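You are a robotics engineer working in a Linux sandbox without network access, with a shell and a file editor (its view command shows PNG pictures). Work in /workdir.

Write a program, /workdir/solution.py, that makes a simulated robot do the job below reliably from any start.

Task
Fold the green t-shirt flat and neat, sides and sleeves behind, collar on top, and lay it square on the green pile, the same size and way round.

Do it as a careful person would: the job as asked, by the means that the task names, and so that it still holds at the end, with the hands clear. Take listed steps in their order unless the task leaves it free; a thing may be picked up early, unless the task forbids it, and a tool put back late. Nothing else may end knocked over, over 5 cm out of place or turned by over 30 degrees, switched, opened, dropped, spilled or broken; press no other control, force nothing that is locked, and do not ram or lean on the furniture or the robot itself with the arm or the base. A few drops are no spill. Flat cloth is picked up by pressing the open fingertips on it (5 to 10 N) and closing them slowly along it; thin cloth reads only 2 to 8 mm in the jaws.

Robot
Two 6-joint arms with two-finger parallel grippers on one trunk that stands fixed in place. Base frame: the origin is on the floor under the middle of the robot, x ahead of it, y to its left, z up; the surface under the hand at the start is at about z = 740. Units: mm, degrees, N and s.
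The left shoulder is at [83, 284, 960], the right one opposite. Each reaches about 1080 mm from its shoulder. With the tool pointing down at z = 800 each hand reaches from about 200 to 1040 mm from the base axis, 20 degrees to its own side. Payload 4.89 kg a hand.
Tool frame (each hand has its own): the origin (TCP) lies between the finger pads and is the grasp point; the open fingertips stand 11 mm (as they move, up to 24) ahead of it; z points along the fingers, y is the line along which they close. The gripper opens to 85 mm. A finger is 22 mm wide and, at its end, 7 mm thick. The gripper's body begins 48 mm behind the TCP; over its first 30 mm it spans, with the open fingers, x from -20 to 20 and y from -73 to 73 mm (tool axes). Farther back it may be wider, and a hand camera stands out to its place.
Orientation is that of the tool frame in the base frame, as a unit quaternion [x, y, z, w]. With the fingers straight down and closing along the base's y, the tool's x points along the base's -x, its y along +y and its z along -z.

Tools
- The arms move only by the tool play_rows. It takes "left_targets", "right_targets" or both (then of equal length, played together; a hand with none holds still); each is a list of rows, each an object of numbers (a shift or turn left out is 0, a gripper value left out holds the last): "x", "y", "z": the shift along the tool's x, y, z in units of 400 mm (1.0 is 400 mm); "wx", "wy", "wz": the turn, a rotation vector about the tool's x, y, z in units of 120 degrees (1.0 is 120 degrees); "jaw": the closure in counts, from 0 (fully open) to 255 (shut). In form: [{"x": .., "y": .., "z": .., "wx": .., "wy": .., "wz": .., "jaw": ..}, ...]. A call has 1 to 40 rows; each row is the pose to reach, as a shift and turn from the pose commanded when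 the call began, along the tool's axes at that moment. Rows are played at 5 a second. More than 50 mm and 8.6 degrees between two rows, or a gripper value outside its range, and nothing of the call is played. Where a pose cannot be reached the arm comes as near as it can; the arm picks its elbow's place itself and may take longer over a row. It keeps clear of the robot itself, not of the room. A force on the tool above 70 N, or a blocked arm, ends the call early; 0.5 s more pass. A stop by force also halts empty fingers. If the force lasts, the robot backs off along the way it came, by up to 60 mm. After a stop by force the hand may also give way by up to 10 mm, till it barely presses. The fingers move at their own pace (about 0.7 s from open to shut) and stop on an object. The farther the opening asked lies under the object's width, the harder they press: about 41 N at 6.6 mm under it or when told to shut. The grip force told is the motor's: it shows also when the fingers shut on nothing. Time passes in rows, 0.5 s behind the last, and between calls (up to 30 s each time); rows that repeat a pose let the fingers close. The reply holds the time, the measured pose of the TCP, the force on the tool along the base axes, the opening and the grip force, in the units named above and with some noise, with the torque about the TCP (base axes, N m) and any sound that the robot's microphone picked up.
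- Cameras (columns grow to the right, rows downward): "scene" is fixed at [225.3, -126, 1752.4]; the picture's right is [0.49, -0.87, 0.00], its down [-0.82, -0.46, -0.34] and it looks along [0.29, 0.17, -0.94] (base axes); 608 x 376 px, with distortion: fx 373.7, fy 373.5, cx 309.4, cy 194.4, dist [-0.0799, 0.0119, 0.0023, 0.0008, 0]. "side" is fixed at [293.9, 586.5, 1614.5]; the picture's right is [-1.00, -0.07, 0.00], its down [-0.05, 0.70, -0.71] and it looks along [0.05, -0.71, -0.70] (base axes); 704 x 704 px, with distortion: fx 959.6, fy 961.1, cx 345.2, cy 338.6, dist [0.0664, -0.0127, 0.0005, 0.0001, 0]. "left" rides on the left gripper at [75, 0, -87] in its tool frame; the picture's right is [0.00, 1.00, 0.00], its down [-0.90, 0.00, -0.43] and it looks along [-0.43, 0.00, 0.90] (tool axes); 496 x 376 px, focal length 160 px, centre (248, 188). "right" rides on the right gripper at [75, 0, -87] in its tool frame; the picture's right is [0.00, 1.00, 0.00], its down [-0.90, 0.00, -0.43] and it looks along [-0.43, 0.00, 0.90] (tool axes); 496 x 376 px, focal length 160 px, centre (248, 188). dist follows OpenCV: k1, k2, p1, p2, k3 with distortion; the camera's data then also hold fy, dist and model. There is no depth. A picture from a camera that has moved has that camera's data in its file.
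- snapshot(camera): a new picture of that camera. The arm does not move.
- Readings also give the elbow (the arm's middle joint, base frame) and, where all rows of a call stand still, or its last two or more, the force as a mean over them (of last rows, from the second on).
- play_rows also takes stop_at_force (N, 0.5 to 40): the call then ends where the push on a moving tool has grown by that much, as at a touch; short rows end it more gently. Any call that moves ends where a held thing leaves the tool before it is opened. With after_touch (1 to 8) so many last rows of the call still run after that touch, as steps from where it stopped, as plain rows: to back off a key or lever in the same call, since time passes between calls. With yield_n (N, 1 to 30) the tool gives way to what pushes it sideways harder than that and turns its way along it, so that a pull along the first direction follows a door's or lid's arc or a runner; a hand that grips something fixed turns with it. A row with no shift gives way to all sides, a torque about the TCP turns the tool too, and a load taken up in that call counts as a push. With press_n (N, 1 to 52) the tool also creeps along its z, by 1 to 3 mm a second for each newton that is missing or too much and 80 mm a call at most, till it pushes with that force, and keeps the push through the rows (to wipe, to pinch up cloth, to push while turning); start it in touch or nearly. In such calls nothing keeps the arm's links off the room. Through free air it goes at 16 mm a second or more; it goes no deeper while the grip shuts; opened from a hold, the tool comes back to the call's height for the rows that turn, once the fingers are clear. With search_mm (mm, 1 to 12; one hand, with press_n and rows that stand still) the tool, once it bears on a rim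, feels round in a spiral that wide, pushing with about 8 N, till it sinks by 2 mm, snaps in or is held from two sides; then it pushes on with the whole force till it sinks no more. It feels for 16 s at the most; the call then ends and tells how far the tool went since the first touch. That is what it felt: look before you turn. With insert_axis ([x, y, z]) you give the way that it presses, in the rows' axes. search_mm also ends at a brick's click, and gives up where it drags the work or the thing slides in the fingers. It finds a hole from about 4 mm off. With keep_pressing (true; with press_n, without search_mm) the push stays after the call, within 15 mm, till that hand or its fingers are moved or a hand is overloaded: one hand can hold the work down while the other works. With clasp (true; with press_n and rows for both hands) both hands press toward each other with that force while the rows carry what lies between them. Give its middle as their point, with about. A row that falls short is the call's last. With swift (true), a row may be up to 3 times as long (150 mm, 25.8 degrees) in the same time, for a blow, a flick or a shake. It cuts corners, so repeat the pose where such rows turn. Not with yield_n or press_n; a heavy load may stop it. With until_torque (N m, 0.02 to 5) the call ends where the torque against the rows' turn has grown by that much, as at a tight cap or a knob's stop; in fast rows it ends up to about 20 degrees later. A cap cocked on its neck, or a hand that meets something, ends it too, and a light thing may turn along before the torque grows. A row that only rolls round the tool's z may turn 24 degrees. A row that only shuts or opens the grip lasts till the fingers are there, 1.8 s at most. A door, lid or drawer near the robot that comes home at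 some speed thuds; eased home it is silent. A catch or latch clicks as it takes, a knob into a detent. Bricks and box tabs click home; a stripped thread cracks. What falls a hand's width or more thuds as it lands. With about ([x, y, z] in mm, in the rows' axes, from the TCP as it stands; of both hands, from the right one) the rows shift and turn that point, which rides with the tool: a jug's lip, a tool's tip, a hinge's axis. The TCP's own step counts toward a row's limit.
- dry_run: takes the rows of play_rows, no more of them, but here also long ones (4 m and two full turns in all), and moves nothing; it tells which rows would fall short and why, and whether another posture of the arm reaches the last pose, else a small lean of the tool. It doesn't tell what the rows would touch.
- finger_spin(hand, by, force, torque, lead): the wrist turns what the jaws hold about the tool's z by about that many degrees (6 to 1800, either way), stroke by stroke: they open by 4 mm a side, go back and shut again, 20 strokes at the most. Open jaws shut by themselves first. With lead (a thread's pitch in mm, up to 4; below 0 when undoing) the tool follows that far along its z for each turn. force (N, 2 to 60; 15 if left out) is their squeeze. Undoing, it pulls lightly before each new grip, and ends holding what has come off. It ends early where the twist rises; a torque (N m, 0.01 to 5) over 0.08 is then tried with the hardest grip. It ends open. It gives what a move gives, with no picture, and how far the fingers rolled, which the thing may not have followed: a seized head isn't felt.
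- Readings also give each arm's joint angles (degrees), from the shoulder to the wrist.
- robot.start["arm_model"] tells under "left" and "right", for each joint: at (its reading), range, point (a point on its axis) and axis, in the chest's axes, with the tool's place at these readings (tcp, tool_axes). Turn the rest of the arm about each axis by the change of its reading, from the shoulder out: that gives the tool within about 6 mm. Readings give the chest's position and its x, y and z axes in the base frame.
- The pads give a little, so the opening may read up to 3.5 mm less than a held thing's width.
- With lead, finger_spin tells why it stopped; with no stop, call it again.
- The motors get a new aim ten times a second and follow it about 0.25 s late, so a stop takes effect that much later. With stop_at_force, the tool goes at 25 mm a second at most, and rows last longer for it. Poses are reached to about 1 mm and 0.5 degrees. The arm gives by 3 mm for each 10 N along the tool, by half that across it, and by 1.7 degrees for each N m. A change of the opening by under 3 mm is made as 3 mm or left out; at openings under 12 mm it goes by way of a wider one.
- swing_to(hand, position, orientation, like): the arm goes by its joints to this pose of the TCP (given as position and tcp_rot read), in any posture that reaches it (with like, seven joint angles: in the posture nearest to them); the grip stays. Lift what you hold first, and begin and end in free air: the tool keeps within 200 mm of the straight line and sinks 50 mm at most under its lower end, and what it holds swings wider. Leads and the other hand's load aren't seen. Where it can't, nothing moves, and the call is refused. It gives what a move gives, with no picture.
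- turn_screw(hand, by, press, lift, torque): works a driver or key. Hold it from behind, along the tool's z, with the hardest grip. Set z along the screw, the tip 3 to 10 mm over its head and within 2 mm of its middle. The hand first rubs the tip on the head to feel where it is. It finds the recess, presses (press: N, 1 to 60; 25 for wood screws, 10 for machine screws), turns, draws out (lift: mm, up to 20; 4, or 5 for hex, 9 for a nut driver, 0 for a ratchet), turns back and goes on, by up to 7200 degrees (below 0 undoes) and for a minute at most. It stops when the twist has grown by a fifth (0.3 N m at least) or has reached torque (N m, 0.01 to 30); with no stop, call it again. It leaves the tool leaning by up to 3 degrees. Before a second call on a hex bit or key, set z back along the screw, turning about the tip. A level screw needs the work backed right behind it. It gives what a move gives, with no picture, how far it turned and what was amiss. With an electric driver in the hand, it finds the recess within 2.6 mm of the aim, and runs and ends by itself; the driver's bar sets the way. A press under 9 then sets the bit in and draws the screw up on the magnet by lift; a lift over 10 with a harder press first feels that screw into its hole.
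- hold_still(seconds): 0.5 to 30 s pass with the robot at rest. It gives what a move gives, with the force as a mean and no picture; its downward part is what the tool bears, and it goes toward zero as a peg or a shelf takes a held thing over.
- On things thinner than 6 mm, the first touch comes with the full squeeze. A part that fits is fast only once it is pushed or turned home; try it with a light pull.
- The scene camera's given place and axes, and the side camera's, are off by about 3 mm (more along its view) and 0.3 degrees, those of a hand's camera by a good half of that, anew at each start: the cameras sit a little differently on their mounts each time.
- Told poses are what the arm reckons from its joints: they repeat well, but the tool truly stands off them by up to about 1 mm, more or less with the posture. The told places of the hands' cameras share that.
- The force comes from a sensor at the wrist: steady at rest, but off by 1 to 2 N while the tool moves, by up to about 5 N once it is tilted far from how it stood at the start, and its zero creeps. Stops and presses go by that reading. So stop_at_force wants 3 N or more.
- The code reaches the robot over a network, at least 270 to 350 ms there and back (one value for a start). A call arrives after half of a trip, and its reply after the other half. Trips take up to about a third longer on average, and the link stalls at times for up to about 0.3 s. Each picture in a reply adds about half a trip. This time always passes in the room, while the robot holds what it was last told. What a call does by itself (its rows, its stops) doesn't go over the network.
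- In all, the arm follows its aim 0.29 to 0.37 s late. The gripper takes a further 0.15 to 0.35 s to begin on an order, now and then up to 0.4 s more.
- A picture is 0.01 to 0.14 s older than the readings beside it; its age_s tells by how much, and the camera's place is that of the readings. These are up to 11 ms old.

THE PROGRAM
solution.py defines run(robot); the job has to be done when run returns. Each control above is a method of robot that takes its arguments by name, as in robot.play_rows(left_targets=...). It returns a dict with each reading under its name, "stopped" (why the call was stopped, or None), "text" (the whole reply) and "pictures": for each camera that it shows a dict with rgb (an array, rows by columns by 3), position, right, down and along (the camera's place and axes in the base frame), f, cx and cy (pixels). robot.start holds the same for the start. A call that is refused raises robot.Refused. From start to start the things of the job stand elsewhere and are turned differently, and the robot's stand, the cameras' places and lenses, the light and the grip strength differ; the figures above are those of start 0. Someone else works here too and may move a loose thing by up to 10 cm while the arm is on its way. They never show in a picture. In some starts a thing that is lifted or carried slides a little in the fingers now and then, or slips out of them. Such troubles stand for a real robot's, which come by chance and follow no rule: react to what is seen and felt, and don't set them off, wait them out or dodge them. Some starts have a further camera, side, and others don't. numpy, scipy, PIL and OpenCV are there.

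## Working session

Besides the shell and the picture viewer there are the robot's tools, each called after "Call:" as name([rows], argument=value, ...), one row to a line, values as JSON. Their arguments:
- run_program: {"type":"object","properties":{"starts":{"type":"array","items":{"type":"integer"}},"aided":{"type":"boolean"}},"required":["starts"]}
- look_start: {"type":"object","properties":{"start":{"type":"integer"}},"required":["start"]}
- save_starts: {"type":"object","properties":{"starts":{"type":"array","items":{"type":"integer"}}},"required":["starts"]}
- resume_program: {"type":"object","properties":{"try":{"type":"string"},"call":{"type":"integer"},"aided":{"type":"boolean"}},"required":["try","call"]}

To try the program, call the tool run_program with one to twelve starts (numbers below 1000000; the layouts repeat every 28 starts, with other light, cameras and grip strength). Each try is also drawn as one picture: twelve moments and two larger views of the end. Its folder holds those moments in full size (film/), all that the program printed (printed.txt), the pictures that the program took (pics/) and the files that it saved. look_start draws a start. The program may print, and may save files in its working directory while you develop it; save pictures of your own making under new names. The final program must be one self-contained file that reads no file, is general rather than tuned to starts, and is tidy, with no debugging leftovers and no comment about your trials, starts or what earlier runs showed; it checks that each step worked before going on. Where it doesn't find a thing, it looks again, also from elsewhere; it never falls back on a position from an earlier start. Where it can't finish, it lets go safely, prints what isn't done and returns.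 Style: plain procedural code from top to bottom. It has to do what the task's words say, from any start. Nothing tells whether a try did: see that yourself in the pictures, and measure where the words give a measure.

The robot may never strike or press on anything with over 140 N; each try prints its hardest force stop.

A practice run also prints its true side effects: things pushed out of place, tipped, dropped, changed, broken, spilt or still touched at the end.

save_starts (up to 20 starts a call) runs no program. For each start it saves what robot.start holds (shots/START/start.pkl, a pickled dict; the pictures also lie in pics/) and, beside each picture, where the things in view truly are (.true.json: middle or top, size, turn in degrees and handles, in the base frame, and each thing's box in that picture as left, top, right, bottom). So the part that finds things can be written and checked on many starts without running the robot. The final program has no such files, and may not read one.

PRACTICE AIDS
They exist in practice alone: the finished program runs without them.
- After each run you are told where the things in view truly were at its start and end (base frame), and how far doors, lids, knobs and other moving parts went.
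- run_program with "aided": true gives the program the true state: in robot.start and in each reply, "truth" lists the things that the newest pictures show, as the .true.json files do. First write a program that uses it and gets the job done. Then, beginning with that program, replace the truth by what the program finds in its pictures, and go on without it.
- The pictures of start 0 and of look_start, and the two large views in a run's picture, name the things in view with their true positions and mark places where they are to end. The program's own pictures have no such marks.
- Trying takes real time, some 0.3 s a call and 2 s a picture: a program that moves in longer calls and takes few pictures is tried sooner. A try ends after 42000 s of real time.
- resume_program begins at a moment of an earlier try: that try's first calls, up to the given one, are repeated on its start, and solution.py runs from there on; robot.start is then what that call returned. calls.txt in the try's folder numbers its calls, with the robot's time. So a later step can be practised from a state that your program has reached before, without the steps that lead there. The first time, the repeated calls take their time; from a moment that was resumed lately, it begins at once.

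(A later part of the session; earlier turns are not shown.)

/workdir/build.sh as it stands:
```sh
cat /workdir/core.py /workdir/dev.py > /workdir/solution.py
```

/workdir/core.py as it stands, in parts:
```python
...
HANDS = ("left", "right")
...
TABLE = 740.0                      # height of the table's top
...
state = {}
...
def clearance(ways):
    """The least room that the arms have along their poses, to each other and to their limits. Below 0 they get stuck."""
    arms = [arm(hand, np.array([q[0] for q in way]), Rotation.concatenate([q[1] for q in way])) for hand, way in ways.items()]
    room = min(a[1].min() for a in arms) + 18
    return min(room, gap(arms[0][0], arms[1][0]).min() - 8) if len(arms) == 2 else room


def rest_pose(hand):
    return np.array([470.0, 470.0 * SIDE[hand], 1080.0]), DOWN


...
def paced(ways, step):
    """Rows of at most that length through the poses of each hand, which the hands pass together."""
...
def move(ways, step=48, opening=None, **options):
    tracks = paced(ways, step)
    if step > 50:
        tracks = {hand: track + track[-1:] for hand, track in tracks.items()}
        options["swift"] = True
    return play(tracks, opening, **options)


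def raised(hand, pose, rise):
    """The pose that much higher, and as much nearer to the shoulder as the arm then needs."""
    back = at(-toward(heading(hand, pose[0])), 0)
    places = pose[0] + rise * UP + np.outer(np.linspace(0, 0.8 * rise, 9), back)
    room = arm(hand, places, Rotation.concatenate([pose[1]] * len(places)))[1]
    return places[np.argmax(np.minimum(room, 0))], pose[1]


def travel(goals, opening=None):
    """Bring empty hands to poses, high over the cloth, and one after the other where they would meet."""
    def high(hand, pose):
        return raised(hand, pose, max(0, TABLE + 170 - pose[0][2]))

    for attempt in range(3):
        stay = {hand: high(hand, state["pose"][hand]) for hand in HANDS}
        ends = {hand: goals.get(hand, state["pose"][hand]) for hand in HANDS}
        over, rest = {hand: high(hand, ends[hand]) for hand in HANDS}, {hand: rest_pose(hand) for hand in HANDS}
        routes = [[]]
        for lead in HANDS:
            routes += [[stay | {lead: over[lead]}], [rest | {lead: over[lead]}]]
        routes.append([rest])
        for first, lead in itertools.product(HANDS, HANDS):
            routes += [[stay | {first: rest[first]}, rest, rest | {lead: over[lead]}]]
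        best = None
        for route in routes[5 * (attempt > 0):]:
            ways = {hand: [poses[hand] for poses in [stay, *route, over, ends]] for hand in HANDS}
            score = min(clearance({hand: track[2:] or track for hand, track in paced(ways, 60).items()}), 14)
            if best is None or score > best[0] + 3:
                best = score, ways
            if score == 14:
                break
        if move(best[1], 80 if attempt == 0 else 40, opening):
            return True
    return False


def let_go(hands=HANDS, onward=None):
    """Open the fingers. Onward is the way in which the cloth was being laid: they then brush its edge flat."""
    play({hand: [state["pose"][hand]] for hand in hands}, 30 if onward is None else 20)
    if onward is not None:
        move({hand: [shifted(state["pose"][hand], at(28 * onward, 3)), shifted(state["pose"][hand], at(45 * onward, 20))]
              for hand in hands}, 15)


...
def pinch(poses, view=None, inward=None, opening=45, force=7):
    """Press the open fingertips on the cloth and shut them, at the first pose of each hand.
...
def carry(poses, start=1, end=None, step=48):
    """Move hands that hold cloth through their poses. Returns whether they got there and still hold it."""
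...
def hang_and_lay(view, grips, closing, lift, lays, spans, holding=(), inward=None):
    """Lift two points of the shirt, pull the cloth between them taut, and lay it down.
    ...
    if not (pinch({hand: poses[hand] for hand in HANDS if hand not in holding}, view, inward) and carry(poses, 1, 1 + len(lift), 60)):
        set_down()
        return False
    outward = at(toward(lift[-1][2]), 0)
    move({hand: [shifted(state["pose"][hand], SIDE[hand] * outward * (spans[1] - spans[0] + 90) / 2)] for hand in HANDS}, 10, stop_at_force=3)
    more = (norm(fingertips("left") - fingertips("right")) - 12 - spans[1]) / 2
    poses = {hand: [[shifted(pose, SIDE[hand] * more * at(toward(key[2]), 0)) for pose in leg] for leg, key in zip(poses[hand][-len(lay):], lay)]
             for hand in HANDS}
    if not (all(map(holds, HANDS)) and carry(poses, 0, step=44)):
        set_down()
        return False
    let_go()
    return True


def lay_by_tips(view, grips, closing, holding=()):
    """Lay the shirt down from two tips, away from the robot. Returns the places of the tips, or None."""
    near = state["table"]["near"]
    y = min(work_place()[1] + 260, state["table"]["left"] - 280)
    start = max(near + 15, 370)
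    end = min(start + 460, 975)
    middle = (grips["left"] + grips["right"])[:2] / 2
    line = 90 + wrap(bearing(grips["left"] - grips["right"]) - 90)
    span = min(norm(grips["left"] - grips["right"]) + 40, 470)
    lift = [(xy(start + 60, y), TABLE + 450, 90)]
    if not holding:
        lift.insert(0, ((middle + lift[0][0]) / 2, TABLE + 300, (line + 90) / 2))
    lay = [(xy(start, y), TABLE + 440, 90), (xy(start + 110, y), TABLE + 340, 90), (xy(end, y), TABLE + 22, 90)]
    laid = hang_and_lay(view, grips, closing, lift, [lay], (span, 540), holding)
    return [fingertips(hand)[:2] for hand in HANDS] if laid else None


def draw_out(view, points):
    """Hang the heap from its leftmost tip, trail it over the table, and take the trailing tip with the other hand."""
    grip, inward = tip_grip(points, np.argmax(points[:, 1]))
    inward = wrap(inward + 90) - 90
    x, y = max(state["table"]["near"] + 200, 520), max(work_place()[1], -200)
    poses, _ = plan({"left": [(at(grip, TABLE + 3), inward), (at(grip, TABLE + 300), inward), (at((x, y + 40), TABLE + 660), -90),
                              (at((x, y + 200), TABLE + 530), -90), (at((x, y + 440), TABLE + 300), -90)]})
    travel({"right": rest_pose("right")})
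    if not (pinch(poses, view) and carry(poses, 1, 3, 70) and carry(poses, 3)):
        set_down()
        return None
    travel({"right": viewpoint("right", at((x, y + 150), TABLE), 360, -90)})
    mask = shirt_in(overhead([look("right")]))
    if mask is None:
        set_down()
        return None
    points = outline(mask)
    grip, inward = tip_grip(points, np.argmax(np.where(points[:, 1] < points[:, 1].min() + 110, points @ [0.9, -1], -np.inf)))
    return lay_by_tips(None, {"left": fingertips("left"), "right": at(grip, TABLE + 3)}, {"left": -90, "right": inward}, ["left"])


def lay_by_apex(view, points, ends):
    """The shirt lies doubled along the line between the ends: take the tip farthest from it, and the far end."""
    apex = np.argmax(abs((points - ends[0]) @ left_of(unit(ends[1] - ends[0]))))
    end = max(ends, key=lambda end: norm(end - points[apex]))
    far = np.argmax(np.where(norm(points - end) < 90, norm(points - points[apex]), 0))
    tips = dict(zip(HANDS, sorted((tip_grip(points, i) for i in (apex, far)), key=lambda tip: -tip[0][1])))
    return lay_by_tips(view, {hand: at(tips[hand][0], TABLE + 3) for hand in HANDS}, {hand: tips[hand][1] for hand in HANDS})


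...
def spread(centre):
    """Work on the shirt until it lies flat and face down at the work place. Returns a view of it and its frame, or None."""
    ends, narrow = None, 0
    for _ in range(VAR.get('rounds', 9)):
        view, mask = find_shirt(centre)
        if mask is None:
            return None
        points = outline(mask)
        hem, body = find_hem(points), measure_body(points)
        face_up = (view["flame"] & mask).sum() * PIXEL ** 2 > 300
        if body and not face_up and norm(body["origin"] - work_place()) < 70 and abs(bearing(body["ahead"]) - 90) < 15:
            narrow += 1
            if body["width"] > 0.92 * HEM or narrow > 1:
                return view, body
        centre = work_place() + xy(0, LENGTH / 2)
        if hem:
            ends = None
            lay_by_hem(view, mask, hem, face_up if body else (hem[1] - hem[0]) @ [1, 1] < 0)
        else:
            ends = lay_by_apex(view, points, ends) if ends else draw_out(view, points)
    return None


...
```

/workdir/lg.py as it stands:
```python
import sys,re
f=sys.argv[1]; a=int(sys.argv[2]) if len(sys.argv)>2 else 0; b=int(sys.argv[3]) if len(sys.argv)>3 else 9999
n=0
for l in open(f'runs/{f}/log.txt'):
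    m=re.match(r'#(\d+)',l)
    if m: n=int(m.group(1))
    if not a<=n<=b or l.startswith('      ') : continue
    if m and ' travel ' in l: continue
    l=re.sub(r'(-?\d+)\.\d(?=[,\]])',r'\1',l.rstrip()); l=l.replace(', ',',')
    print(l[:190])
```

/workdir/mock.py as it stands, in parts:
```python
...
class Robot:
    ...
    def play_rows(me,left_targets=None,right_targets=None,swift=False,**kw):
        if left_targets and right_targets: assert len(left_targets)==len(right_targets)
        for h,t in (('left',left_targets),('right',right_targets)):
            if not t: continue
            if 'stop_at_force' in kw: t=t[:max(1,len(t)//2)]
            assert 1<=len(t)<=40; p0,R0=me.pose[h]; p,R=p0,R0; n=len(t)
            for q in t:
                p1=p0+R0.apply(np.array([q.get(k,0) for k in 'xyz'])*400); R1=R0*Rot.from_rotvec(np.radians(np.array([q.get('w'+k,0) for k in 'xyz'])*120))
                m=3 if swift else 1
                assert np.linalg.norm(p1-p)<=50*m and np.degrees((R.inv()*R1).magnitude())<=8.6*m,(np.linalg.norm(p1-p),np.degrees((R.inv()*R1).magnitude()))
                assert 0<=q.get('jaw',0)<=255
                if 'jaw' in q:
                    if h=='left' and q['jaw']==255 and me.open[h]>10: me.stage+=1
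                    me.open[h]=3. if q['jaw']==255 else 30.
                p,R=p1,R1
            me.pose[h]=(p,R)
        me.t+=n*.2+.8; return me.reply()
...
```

```bash
cd /workdir; python3 - <<'E'
s=open('core.py').read()
def rep(a,b,new):
    global s
    i=s.index(a); j=s.index(b,i) if b else len(s); s=s[:i]+new+s[j:]
rep("def travel(","def let_go(",'''def travel(goals, opening=None):
    """Bring empty hands to poses, high over the cloth, and one after the other where they would meet."""
    def high(hand, pose):
        return raised(hand, pose, max(0, TABLE + 170 - pose[0][2]))

    over, rest = {hand: high(hand, goals[hand]) for hand in goals}, {hand: rest_pose(hand) for hand in goals}
    for attempt in range(3):
        stay = {hand: high(hand, state["pose"][hand]) for hand in goals}
        routes = [[]] + [[wait | {lead: over[lead]}] for wait in (stay, rest) for lead in goals] if attempt == 0 else []
        routes += [[rest]] + [[stay | {first: rest[first]}, rest, rest | {lead: over[lead]}] for first in goals for lead in goals]
        best = None
        for route in routes:
            ways = {hand: [poses[hand] for poses in [stay, *route, over, goals]] for hand in goals}
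            tracks = {hand: [state["pose"][hand]] for hand in HANDS} | paced(ways, 60)
            score = min(clearance({hand: track[2:] or track[-1:] for hand, track in tracks.items()}), 12)
            if best is None or score > best[0] + 3:
                best = score, ways
            if score == 12:
                break
        if move(best[1], 80 if attempt == 0 else 40, opening):
            return True
    return False


''')
s=s.replace("if not (pinch(poses, view) and carry(poses, 1, 3, 70) and carry(poses, 3)):","if not (pinch(poses) and carry(poses, 1, 3, 70) and carry(poses, 3)):")
s=s.replace("def lay_by_tips(view, grips, closing, holding=()):","def lay_by_tips(grips, closing, holding=()):").replace("laid = hang_and_lay(view, grips","laid = hang_and_lay(None, grips")
s=s.replace("def draw_out(view, points):","def draw_out(points):").replace("lay_by_tips(None, {","lay_by_tips({").replace("def lay_by_apex(view, points, ends):","def lay_by_apex(points, ends):").replace("return lay_by_tips(view, {","return lay_by_tips({")
s=s.replace("lay_by_apex(view, points, ends) if ends else draw_out(view, points)","lay_by_apex(points, ends) if ends else draw_out(points)")
open('core.py','w').write(s)
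m=open('mock.py').read()
m=m.replace("                    if h=='left' and q['jaw']==255","                    if me.open[h]<10 and q['jaw']<255: assert 'let_go' in [f.name for f in __import__('traceback').extract_stack()],'opened a holding hand'\n                    if h=='left' and q['jaw']==255")
open('mock.py','w').write(m)
E
sh build.sh; for k in 24 25 26 5 6 ; do ( python3 mock.py $k 2>&1 | tail -3; echo $k $(grep -o 'plan room [-0-9]*' /tmp/m_start$k/log.txt | cut -c10- | tr '\n' ' ') mingap $(grep -o 'gap [-0-9]*' /tmp/m_start$k/log.txt | cut -c4- | sort -n | head -1) $(tail -1 /tmp/m_start$k/log.txt | cut -c1-60) ) ; done; mkdir -p runs/mock; cp /tmp/m_start24/log.txt runs/mock/; sed -i "s/if m and ' travel ' in l: continue//" lg.py; python3 lg.py mock 13 90 | cut -c1-170
```

```text
24 24 36 18 60 60 22 17 mingap 30 view v13 after call 82 truth [[494.0, 10.0, 746.0], [51
25 21 37 18 21 60 21 18 mingap 29 view v13 after call 81 truth [[625.0, 65.0, 746.0], [65
26 19 26 20 20 47 25 19 mingap 32 view v13 after call 81 truth [[347.0, -16.0, 746.0], [3
5 21 22 19 18 60 20 18 mingap 30 view v13 after call 81 truth [[648.0, 9.0, 746.0], [679
6 21 18 -6 17 18 50 14 -50 mingap 25 view v13 after call 81 truth [[756.0, 101.0, 746.0], [7
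#14 [4s] draw_out/travel t=15.4 l [549,298,1074] F[0,0,0] o85.0 r [470,-470,1080] F[0,0,0] o85.0 gap 381
#15 [4s] draw_out/pinch/travel t=18.4 l [548,174,822] F[0,0,0] o30.0 r [470,-470,1080] F[0,0,0] o85.0 gap 372
#16 [4s] draw_out/pinch t=20.0 l [548,173,767] F[0,0,0] o30.0 r [470,-470,1080] F[0,0,0] o85.0 gap 378
#17 [4s] draw_out/pinch t=21.0 l [548,173,767] F[0,0,0] o3.0 r [470,-470,1080] F[0,0,0] o85.0 gap 378
#18 [4s] draw_out/carry t=24.8 l [520,-130,1425] F[0,0,0] o3.0 r [470,-470,1080] F[0,0,0] o85.0 gap 271
#19 [4s] draw_out/carry t=28.4 l [532,260,1064] F[0,0,0] o3.0 r [470,-470,1080] F[0,0,0] o85.0 gap 381
#20 [4s] draw_out/travel t=31.2 l [532,260,1064] F[0,0,0] o3.0 r [532,-101,1010] F[0,0,0] o85.0 gap 194
    view v07 after call 21 draw_out truth [[494,10,746],[514,60,742],[560,9,741],[525,185,747]] neck [580,84,742] open 0.2 top 820.0
    plan room 36
#22 [4s] draw_out/lay_by_tips/hang_and_lay/pinch/travel t=34.8 l [532,260,1064] F[0,0,0] o3.0 r [577,-69,822] F[0,0,0] o30.0 gap 222
#23 [4s] draw_out/lay_by_tips/hang_and_lay/pinch t=36.4 l [532,260,1064] F[0,0,0] o3.0 r [578,-69,767] F[0,0,0] o30.0 gap 234
#24 [4s] draw_out/lay_by_tips/hang_and_lay/pinch t=37.4 l [532,260,1064] F[0,0,0] o3.0 r [578,-69,767] F[0,0,0] o3.0 gap 234
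#25 [4s] draw_out/lay_by_tips/hang_and_lay/carry t=40.4 l [430,315,1214] F[0,0,0] o3.0 r [430,-155,1214] F[0,0,0] o3.0 gap 332
#26 [4s] draw_out/lay_by_tips/hang_and_lay t=42.2 l [430,355,1214] F[0,0,0] o3.0 r [430,-195,1214] F[0,0,0] o3.0 gap 407
#27 [5s] draw_out/lay_by_tips/hang_and_lay/carry t=46.6 l [830,349,786] F[0,0,0] o3.0 r [830,-189,786] F[0,0,0] o3.0 gap 394
#28 [5s] draw_out/lay_by_tips/hang_and_lay/let_go t=47.6 l [830,349,786] F[0,0,0] o30.0 r [830,-189,786] F[0,0,0] o30.0 gap 394
#29 [5s] find_shirt/survey/travel t=50.6 l [631,318,1074] F[0,0,0] o30.0 r [632,-202,1074] F[0,0,0] o30.0 gap 324
    view v08 after call 31 find_shirt/survey truth [[494,10,746],[514,60,742],[560,9,741],[525,185,747]] neck [580,84,742] open 0.2 top 820.0
    plan room 18
#32 [6s] lay_by_hem/hang_and_lay/pinch/travel t=54.8 l [500,234,821] F[0,0,0] o30.0 r [500,-74,821] F[0,0,0] o30.0 gap 162
#34 [6s] lay_by_hem/hang_and_lay/pinch t=56.4 l [500,234,766] F[0,0,0] o30.0 r [500,-74,766] F[0,0,0] o30.0 gap 162
#35 [6s] lay_by_hem/hang_and_lay/pinch t=58.6 l [521,234,766] F[0,0,0] o3.0 r [521,-74,766] F[0,0,0] o3.0 gap 162
#36 [6s] lay_by_hem/hang_and_lay/carry t=60.8 l [581,234,964] F[0,0,0] o3.0 r [581,-73,964] F[0,0,0] o3.0 gap 162
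#37 [6s] lay_by_hem/hang_and_lay t=62.2 l [581,255,964] F[0,0,0] o3.0 r [581,-95,964] F[0,0,0] o3.0 gap 205
#38 [6s] lay_by_hem/hang_and_lay/carry t=71.0 l [801,-85,826] F[0,0,0] o3.0 r [462,-85,826] F[0,0,0] o3.0 gap 115
#39 [6s] lay_by_hem/hang_and_lay/carry t=72.4 l [798,-164,777] F[0,0,0] o3.0 r [462,-166,776] F[0,0,0] o3.0 gap 133
#40 [6s] lay_by_hem/hang_and_lay/let_go t=73.4 l [798,-164,777] F[0,0,0] o30.0 r [462,-166,776] F[0,0,0] o30.0 gap 133
#41 [6s] find_shirt/survey/travel t=76.4 l [631,318,1074] F[0,0,0] o30.0 r [632,-203,1074] F[0,0,0] o30.0 gap 324
    view v09 after call 43 find_shirt/survey truth [[494,10,746],[514,60,742],[560,9,741],[525,185,747]] neck [580,84,742] open 0.2 top 820.0
{'origin': array([ 632.72,-183.  ]),'ahead': array([-0.01, 1.  ]),'length': 473.4678644256271,'width': 346.00817796529964}
    plan room 60
#44 [7s] fold_side/fold/pinch/travel t=80.8 l [898,213,821] F[0,0,0] o30.0 r [804,-166,821] F[0,0,0] o30.0 gap 299
#46 [8s] fold_side/fold/pinch t=82.4 l [898,213,766] F[0,0,0] o30.0 r [803,-166,766] F[0,0,0] o30.0 gap 299
#47 [8s] fold_side/fold/pinch t=84.6 l [877,214,766] F[0,0,0] o3.0 r [783,-165,766] F[0,0,0] o3.0 gap 299
#48 [8s] fold_side/fold/carry t=88.0 l [600,232,780] F[0,0,0] o3.0 r [645,-156,780] F[0,0,0] o3.0 gap 304
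#49 [8s] fold_side/fold/let_go t=89.0 l [600,232,780] F[0,0,0] o30.0 r [645,-156,780] F[0,0,0] o30.0 gap 304
#50 [8s] survey/travel t=93.4 l [631,284,1008] F[0,0,0] o30.0 r [631,-174,1008] F[0,0,0] o30.0 gap 261
    view v10 after call 52 survey truth [[494,10,746],[514,60,742],[560,9,741],[525,185,747]] neck [580,84,742] open 0.2 top 820.0
refit {'origin': array([ 635.92,-181.01]),'ahead': array([-0.01, 1.  ]),'length': 470.8454968187553,'width': 276.4753025552734}
    plan room 60
#53 [9s] fold_side/fold/pinch/travel t=97.8 l [368,212,821] F[0,0,0] o30.0 r [462,-165,821] F[0,0,0] o30.0 gap 301
#55 [9s] fold_side/fold/pinch t=99.4 l [368,212,766] F[0,0,0] o30.0 r [462,-165,766] F[0,0,0] o30.0 gap 302
#56 [9s] fold_side/fold/pinch t=101.6 l [389,214,766] F[0,0,0] o3.0 r [483,-163,766] F[0,0,0] o3.0 gap 302
#57 [9s] fold_side/fold/carry t=105.0 l [654,236,780] F[0,0,0] o3.0 r [624,-151,780] F[0,0,0] o3.0 gap 302
#58 [9s] fold_side/fold/let_go t=106.0 l [654,236,780] F[0,0,0] o30.0 r [624,-151,780] F[0,0,0] o30.0 gap 302
#59 [9s] survey/travel t=109.2 l [703,165,1008] F[0,0,0] o30.0 r [702,-55,1008] F[0,0,0] o30.0 gap 83
    view v11 after call 61 survey truth [[494,10,746],[514,60,742],[560,9,741],[525,185,747]] neck [580,84,742] open 0.2 top 820.0
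refit {'origin': array([ 629.54,-179.  ]),'ahead': array([0.,1.]),'length': 467.46470418045266,'width': 213.8092765216401}
    plan room 22
#62 [11s] fold_hem/fold/pinch/travel t=111.8 l [721,-178,821] F[0,0,0] o30.0 r [536,-178,821] F[0,0,0] o30.0 gap 34
#64 [12s] fold_hem/fold/pinch t=113.4 l [722,-178,766] F[0,0,0] o30.0 r [536,-178,766] F[0,0,0] o30.0 gap 34
#65 [12s] fold_hem/fold/pinch t=115.6 l [722,-157,766] F[0,0,0] o3.0 r [536,-157,766] F[0,0,0] o3.0 gap 32
#66 [12s] fold_hem/fold/carry t=120.2 l [723,261,794] F[0,0,0] o3.0 r [535,259,795] F[0,0,0] o3.0 gap 30
#67 [12s] fold_hem/fold/let_go t=121.2 l [723,261,794] F[0,0,0] o30.0 r [535,259,795] F[0,0,0] o30.0 gap 30
#68 [12s] survey/travel t=123.8 l [702,271,994] F[0,0,0] o30.0 r [702,51,994] F[0,0,0] o30.0 gap 83
    view v12 after call 70 survey truth [[494,10,746],[514,60,742],[560,9,741],[525,185,747]] neck [580,84,742] open 0.2 top 820.0
packet {'centre': array([631.  ,163.47]),'ahead': array([-0.01, 1.  ]),'length': 240.57736931373447,'width': 208.00169159508545}
    plan room 17
#71 [14s] put_on_pile/pinch/travel t=128.6 l [717,44,823] F[0,0,0] o30.0 r [538,44,824] F[0,0,0] o30.0 gap 33
#73 [14s] put_on_pile/pinch t=130.2 l [717,44,768] F[0,0,0] o30.0 r [539,44,769] F[0,0,0] o30.0 gap 33
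#74 [14s] put_on_pile/pinch t=132.4 l [718,68,768] F[0,0,0] o3.0 r [539,68,769] F[0,0,0] o3.0 gap 31
#75 [14s] put_on_pile/carry t=138.6 l [634,-308,1089] F[0,0,0] o3.0 r [694,-482,1087] F[0,0,0] o3.0 gap 129
#77 [14s] put_on_pile/carry t=142.2 l [400,-391,829] F[0,0,0] o3.0 r [450,-559,830] F[0,0,0] o3.0 gap 36
#78 [14s] put_on_pile/let_go t=143.2 l [400,-391,829] F[0,0,0] o30.0 r [450,-559,830] F[0,0,0] o30.0 gap 36
#79 [14s] look_at_pile/travel t=147.0 l [470,470,1080] F[0,0,0] o30.0 r [611,-269,1040] F[0,0,0] o30.0 gap 388
#81 [14s] look_at_pile/travel t=148.8 l [470,470,1080] F[0,0,0] o30.0 r [611,-439,1040] F[0,0,0] o30.0 gap 418
    view v13 after call 82  truth [[494,10,746],[514,60,742],[560,9,741],[525,185,747]] neck [580,84,742] open 0.2 top 820.0
```

```bash
cd /workdir; python3 - <<'E'
s=open('core.py').read()
s=s.replace('''    if not (all(map(holds, HANDS)) and carry(poses, 0, step=44)):
''','''    pause = 0 if inward is None else 2
    if not (all(map(holds, HANDS)) and (not pause or carry(poses, 0, pause, 44)) and carry(poses, pause, step=44)):
''')
open('core.py','w').write(s)
E
sh build.sh; python3 mock.py 25 | tail -2; grep -c . /tmp/m_start25/log.txt; tail -1 /tmp/m_start25/log.txt | cut -c1-50; cp core.py core_011.py
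```

```text
95
    view v13 after call 82  truth [[625.0, 65.0, 7
```

Call:
run_program(starts=[24,25,26,27,28,29,30,31,32,33,34,35], aided=true)

```text
start 24: the program ran to its end; ended at 202 s after 82 calls; force stops 0; side effects: none; picture: runs/011_start24/film.png
truly, at the start (base frame, mm): green t-shirt middle [546.0, 41.0, 766.0], its own corners (two of the hem, then the upper outer ends) [[494.0, 10.0, 746.0], [514.0, 60.0, 742.0], [560.0, 9.0, 741.0], [525.0, 185.0, 747.0]], the middle of its top edge [580.0, 84.0, 742.0], 20% lying open; folded green t-shirt middle [540.0, -440.0, 771.0], turned -73.0 degrees; folded green t-shirt middle [542.0, -442.0, 750.0], turned -75.0 degrees
truly, at the end (base frame, mm): green t-shirt middle [529.0, -445.0, 795.0], its own corners (two of the hem, then the upper outer ends) [[600.0, -343.0, 790.0], [659.0, -526.0, 792.0], [563.0, -417.0, 794.0], [594.0, -405.0, 807.0]], the middle of its top edge [642.0, -431.0, 783.0], 28% lying open; folded green t-shirt middle [540.0, -440.0, 771.0], turned -73.0 degrees; folded green t-shirt middle [542.0, -442.0, 750.0], turned -75.0 degrees

start 25: the program ran to its end; ended at 147 s after 60 calls; force stops 0; side effects: club tee is still touched; picture: runs/011_start25/film.png
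truly, at the start (base frame, mm): green t-shirt middle [681.0, 86.0, 766.0], its own corners (two of the hem, then the upper outer ends) [[625.0, 65.0, 746.0], [654.0, 111.0, 742.0], [690.0, 52.0, 741.0], [686.0, 232.0, 747.0]], the middle of its top edge [723.0, 122.0, 742.0], 20% lying open; folded green t-shirt middle [759.0, -379.0, 771.0], turned -84.0 degrees; folded green t-shirt middle [761.0, -383.0, 750.0], turned -86.0 degrees
truly, at the end (base frame, mm): green t-shirt middle [734.0, 54.0, 747.0], its own corners (two of the hem, then the upper outer ends) [[887.0, -153.0, 761.0], [576.0, -145.0, 750.0], [546.0, 191.0, 751.0], [916.0, 179.0, 758.0]], the middle of its top edge [752.0, 275.0, 742.0], 82% lying open; folded green t-shirt middle [759.0, -379.0, 771.0], turned -84.0 degrees; folded green t-shirt middle [761.0, -383.0, 750.0], turned -86.0 degrees

start 26: the program ran to its end; ended at 200 s after 83 calls; force stops 0; side effects: none; picture: runs/011_start26/film.png
truly, at the start (base frame, mm): green t-shirt middle [406.0, -15.0, 766.0], its own corners (two of the hem, then the upper outer ends) [[347.0, -16.0, 746.0], [389.0, 18.0, 742.0], [403.0, -50.0, 741.0], [459.0, 121.0, 747.0]], the middle of its top edge [458.0, 5.0, 742.0], 20% lying open; folded green t-shirt middle [523.0, -392.0, 771.0], turned -84.0 degrees; folded green t-shirt middle [526.0, -397.0, 750.0], turned -87.0 degrees
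truly, at the end (base frame, mm): green t-shirt middle [538.0, -384.0, 799.0], its own corners (two of the hem, then the upper outer ends) [[607.0, -364.0, 804.0], [574.0, -399.0, 810.0], [515.0, -357.0, 792.0], [552.0, -330.0, 792.0]], the middle of its top edge [593.0, -383.0, 804.0], 23% lying open; folded green t-shirt middle [523.0, -392.0, 771.0], turned -84.0 degrees; folded green t-shirt middle [526.0, -397.0, 750.0], turned -87.0 degrees

start 27: the program ran to its end; ended at 198 s after 82 calls; force stops 0; side effects: none; picture: runs/011_start27/film.png
truly, at the start (base frame, mm): green t-shirt middle [606.0, -108.0, 766.0], its own corners (two of the hem, then the upper outer ends) [[546.0, -107.0, 746.0], [589.0, -75.0, 742.0], [602.0, -143.0, 741.0], [663.0, 26.0, 747.0]], the middle of its top edge [658.0, -89.0, 742.0], 20% lying open; folded green t-shirt middle [641.0, -443.0, 771.0], turned -96.0 degrees; folded green t-shirt middle [638.0, -456.0, 750.0], turned -98.0 degrees
truly, at the end (base frame, mm): green t-shirt middle [626.0, -440.0, 795.0], its own corners (two of the hem, then the upper outer ends) [[717.0, -426.0, 786.0], [725.0, -517.0, 787.0], [675.0, -423.0, 796.0], [684.0, -470.0, 809.0]], the middle of its top edge [745.0, -467.0, 783.0], 27% lying open; folded green t-shirt middle [641.0, -443.0, 771.0], turned -96.0 degrees; folded green t-shirt middle [638.0, -456.0, 750.0], turned -98.0 degrees

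start 28: the program ran to its end; ended at 217 s after 91 calls; force stops 0; side effects: none; picture: runs/011_start28/film.png
truly, at the start (base frame, mm): green t-shirt middle [404.0, 13.0, 766.0], its own corners (two of the hem, then the upper outer ends) [[345.0, 7.0, 746.0], [384.0, 44.0, 742.0], [404.0, -22.0, 741.0], [445.0, 153.0, 747.0]], the middle of its top edge [454.0, 38.0, 742.0], 20% lying open; folded green t-shirt middle [486.0, -365.0, 771.0], turned -114.0 degrees; folded green t-shirt middle [481.0, -367.0, 750.0], turned -117.0 degrees
truly, at the end (base frame, mm): green t-shirt middle [479.0, -361.0, 796.0], its own corners (two of the hem, then the upper outer ends) [[579.0, -353.0, 783.0], [534.0, -453.0, 795.0], [531.0, -401.0, 792.0], [585.0, -380.0, 785.0]], the middle of its top edge [583.0, -430.0, 783.0], 30% lying open; folded green t-shirt middle [486.0, -365.0, 771.0], turned -114.0 degrees; folded green t-shirt middle [481.0, -367.0, 750.0], turned -117.0 degrees

start 29: the program ran to its end; ended at 202 s after 83 calls; force stops 0; side effects: none; picture: runs/011_start29/film.png
truly, at the start (base frame, mm): green t-shirt middle [366.0, -85.0, 766.0], its own corners (two of the hem, then the upper outer ends) [[306.0, -88.0, 746.0], [347.0, -53.0, 742.0], [363.0, -120.0, 741.0], [414.0, 53.0, 747.0]], the middle of its top edge [416.0, -63.0, 742.0], 20% lying open; folded green t-shirt middle [428.0, -357.0, 771.0], turned -75.0 degrees; folded green t-shirt middle [430.0, -358.0, 750.0], turned -78.0 degrees
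truly, at the end (base frame, mm): green t-shirt middle [391.0, -290.0, 782.0], its own corners (two of the hem, then the upper outer ends) [[514.0, -325.0, 797.0], [518.0, -425.0, 802.0], [374.0, -256.0, 778.0], [323.0, -214.0, 752.0]], the middle of its top edge [337.0, -152.0, 742.0], 36% lying open; folded green t-shirt middle [428.0, -357.0, 771.0], turned -75.0 degrees; folded green t-shirt middle [430.0, -358.0, 750.0], turned -78.0 degrees

start 30: the program ran to its end; ended at 196 s after 82 calls; force stops 0; side effects: none; picture: runs/011_start30/film.png
truly, at the start (base frame, mm): green t-shirt middle [557.0, 42.0, 766.0], its own corners (two of the hem, then the upper outer ends) [[509.0, 8.0, 746.0], [524.0, 59.0, 742.0], [574.0, 12.0, 741.0], [524.0, 184.0, 747.0]], the middle of its top edge [588.0, 88.0, 742.0], 20% lying open; folded green t-shirt middle [616.0, -265.0, 771.0], turned -105.0 degrees; folded green t-shirt middle [612.0, -275.0, 750.0], turned -108.0 degrees
truly, at the end (base frame, mm): green t-shirt middle [596.0, -261.0, 796.0], its own corners (two of the hem, then the upper outer ends) [[706.0, -258.0, 783.0], [691.0, -343.0, 787.0], [592.0, -337.0, 802.0], [642.0, -298.0, 799.0]], the middle of its top edge [712.0, -297.0, 789.0], 27% lying open; folded green t-shirt middle [616.0, -265.0, 771.0], turned -105.0 degrees; folded green t-shirt middle [612.0, -275.0, 750.0], turned -108.0 degrees

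start 31: the program ran to its end; ended at 221 s after 92 calls; force stops 0; side effects: none; picture: runs/011_start31/film.png
truly, at the start (base frame, mm): green t-shirt middle [592.0, -86.0, 766.0], its own corners (two of the hem, then the upper outer ends) [[537.0, -110.0, 746.0], [563.0, -63.0, 742.0], [602.0, -119.0, 741.0], [589.0, 60.0, 747.0]], the middle of its top edge [631.0, -47.0, 742.0], 20% lying open; folded green t-shirt middle [620.0, -555.0, 771.0], turned -79.0 degrees; folded green t-shirt middle [623.0, -557.0, 750.0], turned -81.0 degrees
truly, at the end (base frame, mm): green t-shirt middle [598.0, -561.0, 796.0], its own corners (two of the hem, then the upper outer ends) [[691.0, -526.0, 783.0], [703.0, -639.0, 787.0], [648.0, -630.0, 804.0], [670.0, -552.0, 789.0]], the middle of its top edge [706.0, -530.0, 785.0], 26% lying open; folded green t-shirt middle [620.0, -555.0, 771.0], turned -79.0 degrees; folded green t-shirt middle [623.0, -557.0, 750.0], turned -81.0 degrees

start 32: the program ran to its end; ended at 186 s after 72 calls; force stops 0; side effects: club tee is still touched; picture: runs/011_start32/film.png
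truly, at the start (base frame, mm): green t-shirt middle [555.0, -35.0, 766.0], its own corners (two of the hem, then the upper outer ends) [[504.0, -67.0, 746.0], [523.0, -16.0, 742.0], [570.0, -67.0, 741.0], [530.0, 109.0, 747.0]], the middle of its top edge [588.0, 9.0, 742.0], 20% lying open; folded green t-shirt middle [586.0, -389.0, 771.0], turned -82.0 degrees; folded green t-shirt middle [589.0, -392.0, 750.0], turned -85.0 degrees
truly, at the end (base frame, mm): green t-shirt middle [663.0, 66.0, 746.0], its own corners (two of the hem, then the upper outer ends) [[758.0, -183.0, 762.0], [494.0, -177.0, 753.0], [477.0, 175.0, 741.0], [818.0, 145.0, 741.0]], the middle of its top edge [691.0, 291.0, 742.0], 81% lying open; folded green t-shirt middle [586.0, -389.0, 771.0], turned -82.0 degrees; folded green t-shirt middle [589.0, -392.0, 750.0], turned -85.0 degrees

start 33: the program ran to its end; ended at 136 s after 58 calls; force stops 0; side effects: club tee is still touched; picture: runs/011_start33/film.png
truly, at the start (base frame, mm): green t-shirt middle [705.0, 26.0, 766.0], its own corners (two of the hem, then the upper outer ends) [[648.0, 9.0, 746.0], [679.0, 53.0, 742.0], [711.0, -8.0, 741.0], [718.0, 172.0, 747.0]], the middle of its top edge [749.0, 61.0, 742.0], 20% lying open; folded green t-shirt middle [734.0, -291.0, 771.0], turned -89.0 degrees; folded green t-shirt middle [732.0, -299.0, 750.0], turned -92.0 degrees
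truly, at the end (base frame, mm): green t-shirt middle [880.0, 195.0, 749.0], its own corners (two of the hem, then the upper outer ends) [[967.0, -65.0, 748.0], [765.0, -31.0, 742.0], [787.0, 318.0, 741.0], [862.0, 268.0, 753.0]], the middle of its top edge [917.0, 389.0, 742.0], 59% lying open; folded green t-shirt middle [734.0, -291.0, 771.0], turned -89.0 degrees; folded green t-shirt middle [732.0, -299.0, 750.0], turned -92.0 degrees

start 34: the program ran to its end; ended at 274 s after 113 calls; force stops 1, the hardest at 95 N; side effects: none; picture: runs/011_start34/film.png
truly, at the start (base frame, mm): green t-shirt middle [801.0, 141.0, 766.0], its own corners (two of the hem, then the upper outer ends) [[756.0, 101.0, 746.0], [766.0, 154.0, 742.0], [821.0, 112.0, 741.0], [753.0, 279.0, 747.0]], the middle of its top edge [827.0, 190.0, 742.0], 20% lying open
truly, at the end (base frame, mm): green t-shirt middle [1011.0, 8.0, 766.0], its own corners (two of the hem, then the upper outer ends) [[1002.0, 75.0, 742.0], [992.0, 11.0, 742.0], [1024.0, -156.0, 741.0], [997.0, 42.0, 746.0]], the middle of its top edge [1011.0, 72.0, 742.0], 23% lying open; folded green t-shirt middle [906.0, -247.0, 771.0], turned -95.0 degrees; folded green t-shirt middle [903.0, -259.0, 750.0], turned -97.0 degrees

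start 35: the program ran to its end; ended at 200 s after 82 calls; force stops 0; side effects: none; picture: runs/011_start35/film.png
truly, at the start (base frame, mm): green t-shirt middle [526.0, 5.0, 766.0], its own corners (two of the hem, then the upper outer ends) [[468.0, -9.0, 746.0], [501.0, 33.0, 742.0], [530.0, -29.0, 741.0], [545.0, 150.0, 747.0]], the middle of its top edge [571.0, 37.0, 742.0], 20% lying open; folded green t-shirt middle [583.0, -383.0, 771.0], turned -107.0 degrees; folded green t-shirt middle [579.0, -391.0, 750.0], turned -110.0 degrees
truly, at the end (base frame, mm): green t-shirt middle [557.0, -431.0, 796.0], its own corners (two of the hem, then the upper outer ends) [[663.0, -389.0, 798.0], [668.0, -415.0, 808.0], [576.0, -392.0, 802.0], [570.0, -454.0, 835.0]], the middle of its top edge [573.0, -521.0, 793.0], 30% lying open; folded green t-shirt middle [584.0, -383.0, 771.0], turned -107.0 degrees; folded green t-shirt middle [579.0, -391.0, 750.0], turned -110.0 degrees
```

```bash
cd /workdir; python3 vw.py m1 7 310 270 011_start24:7: 011_start27:7: 011_start30:7: 011_start28:7: 011_start31:7: 011_start35:7:;  python3 vw.py m2 7 310 270 011_start26:7: 011_start29:7: 011_start25:7: 011_start32:7: 011_start33:7: 011_start34:7:
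```

```text
(no output)
```

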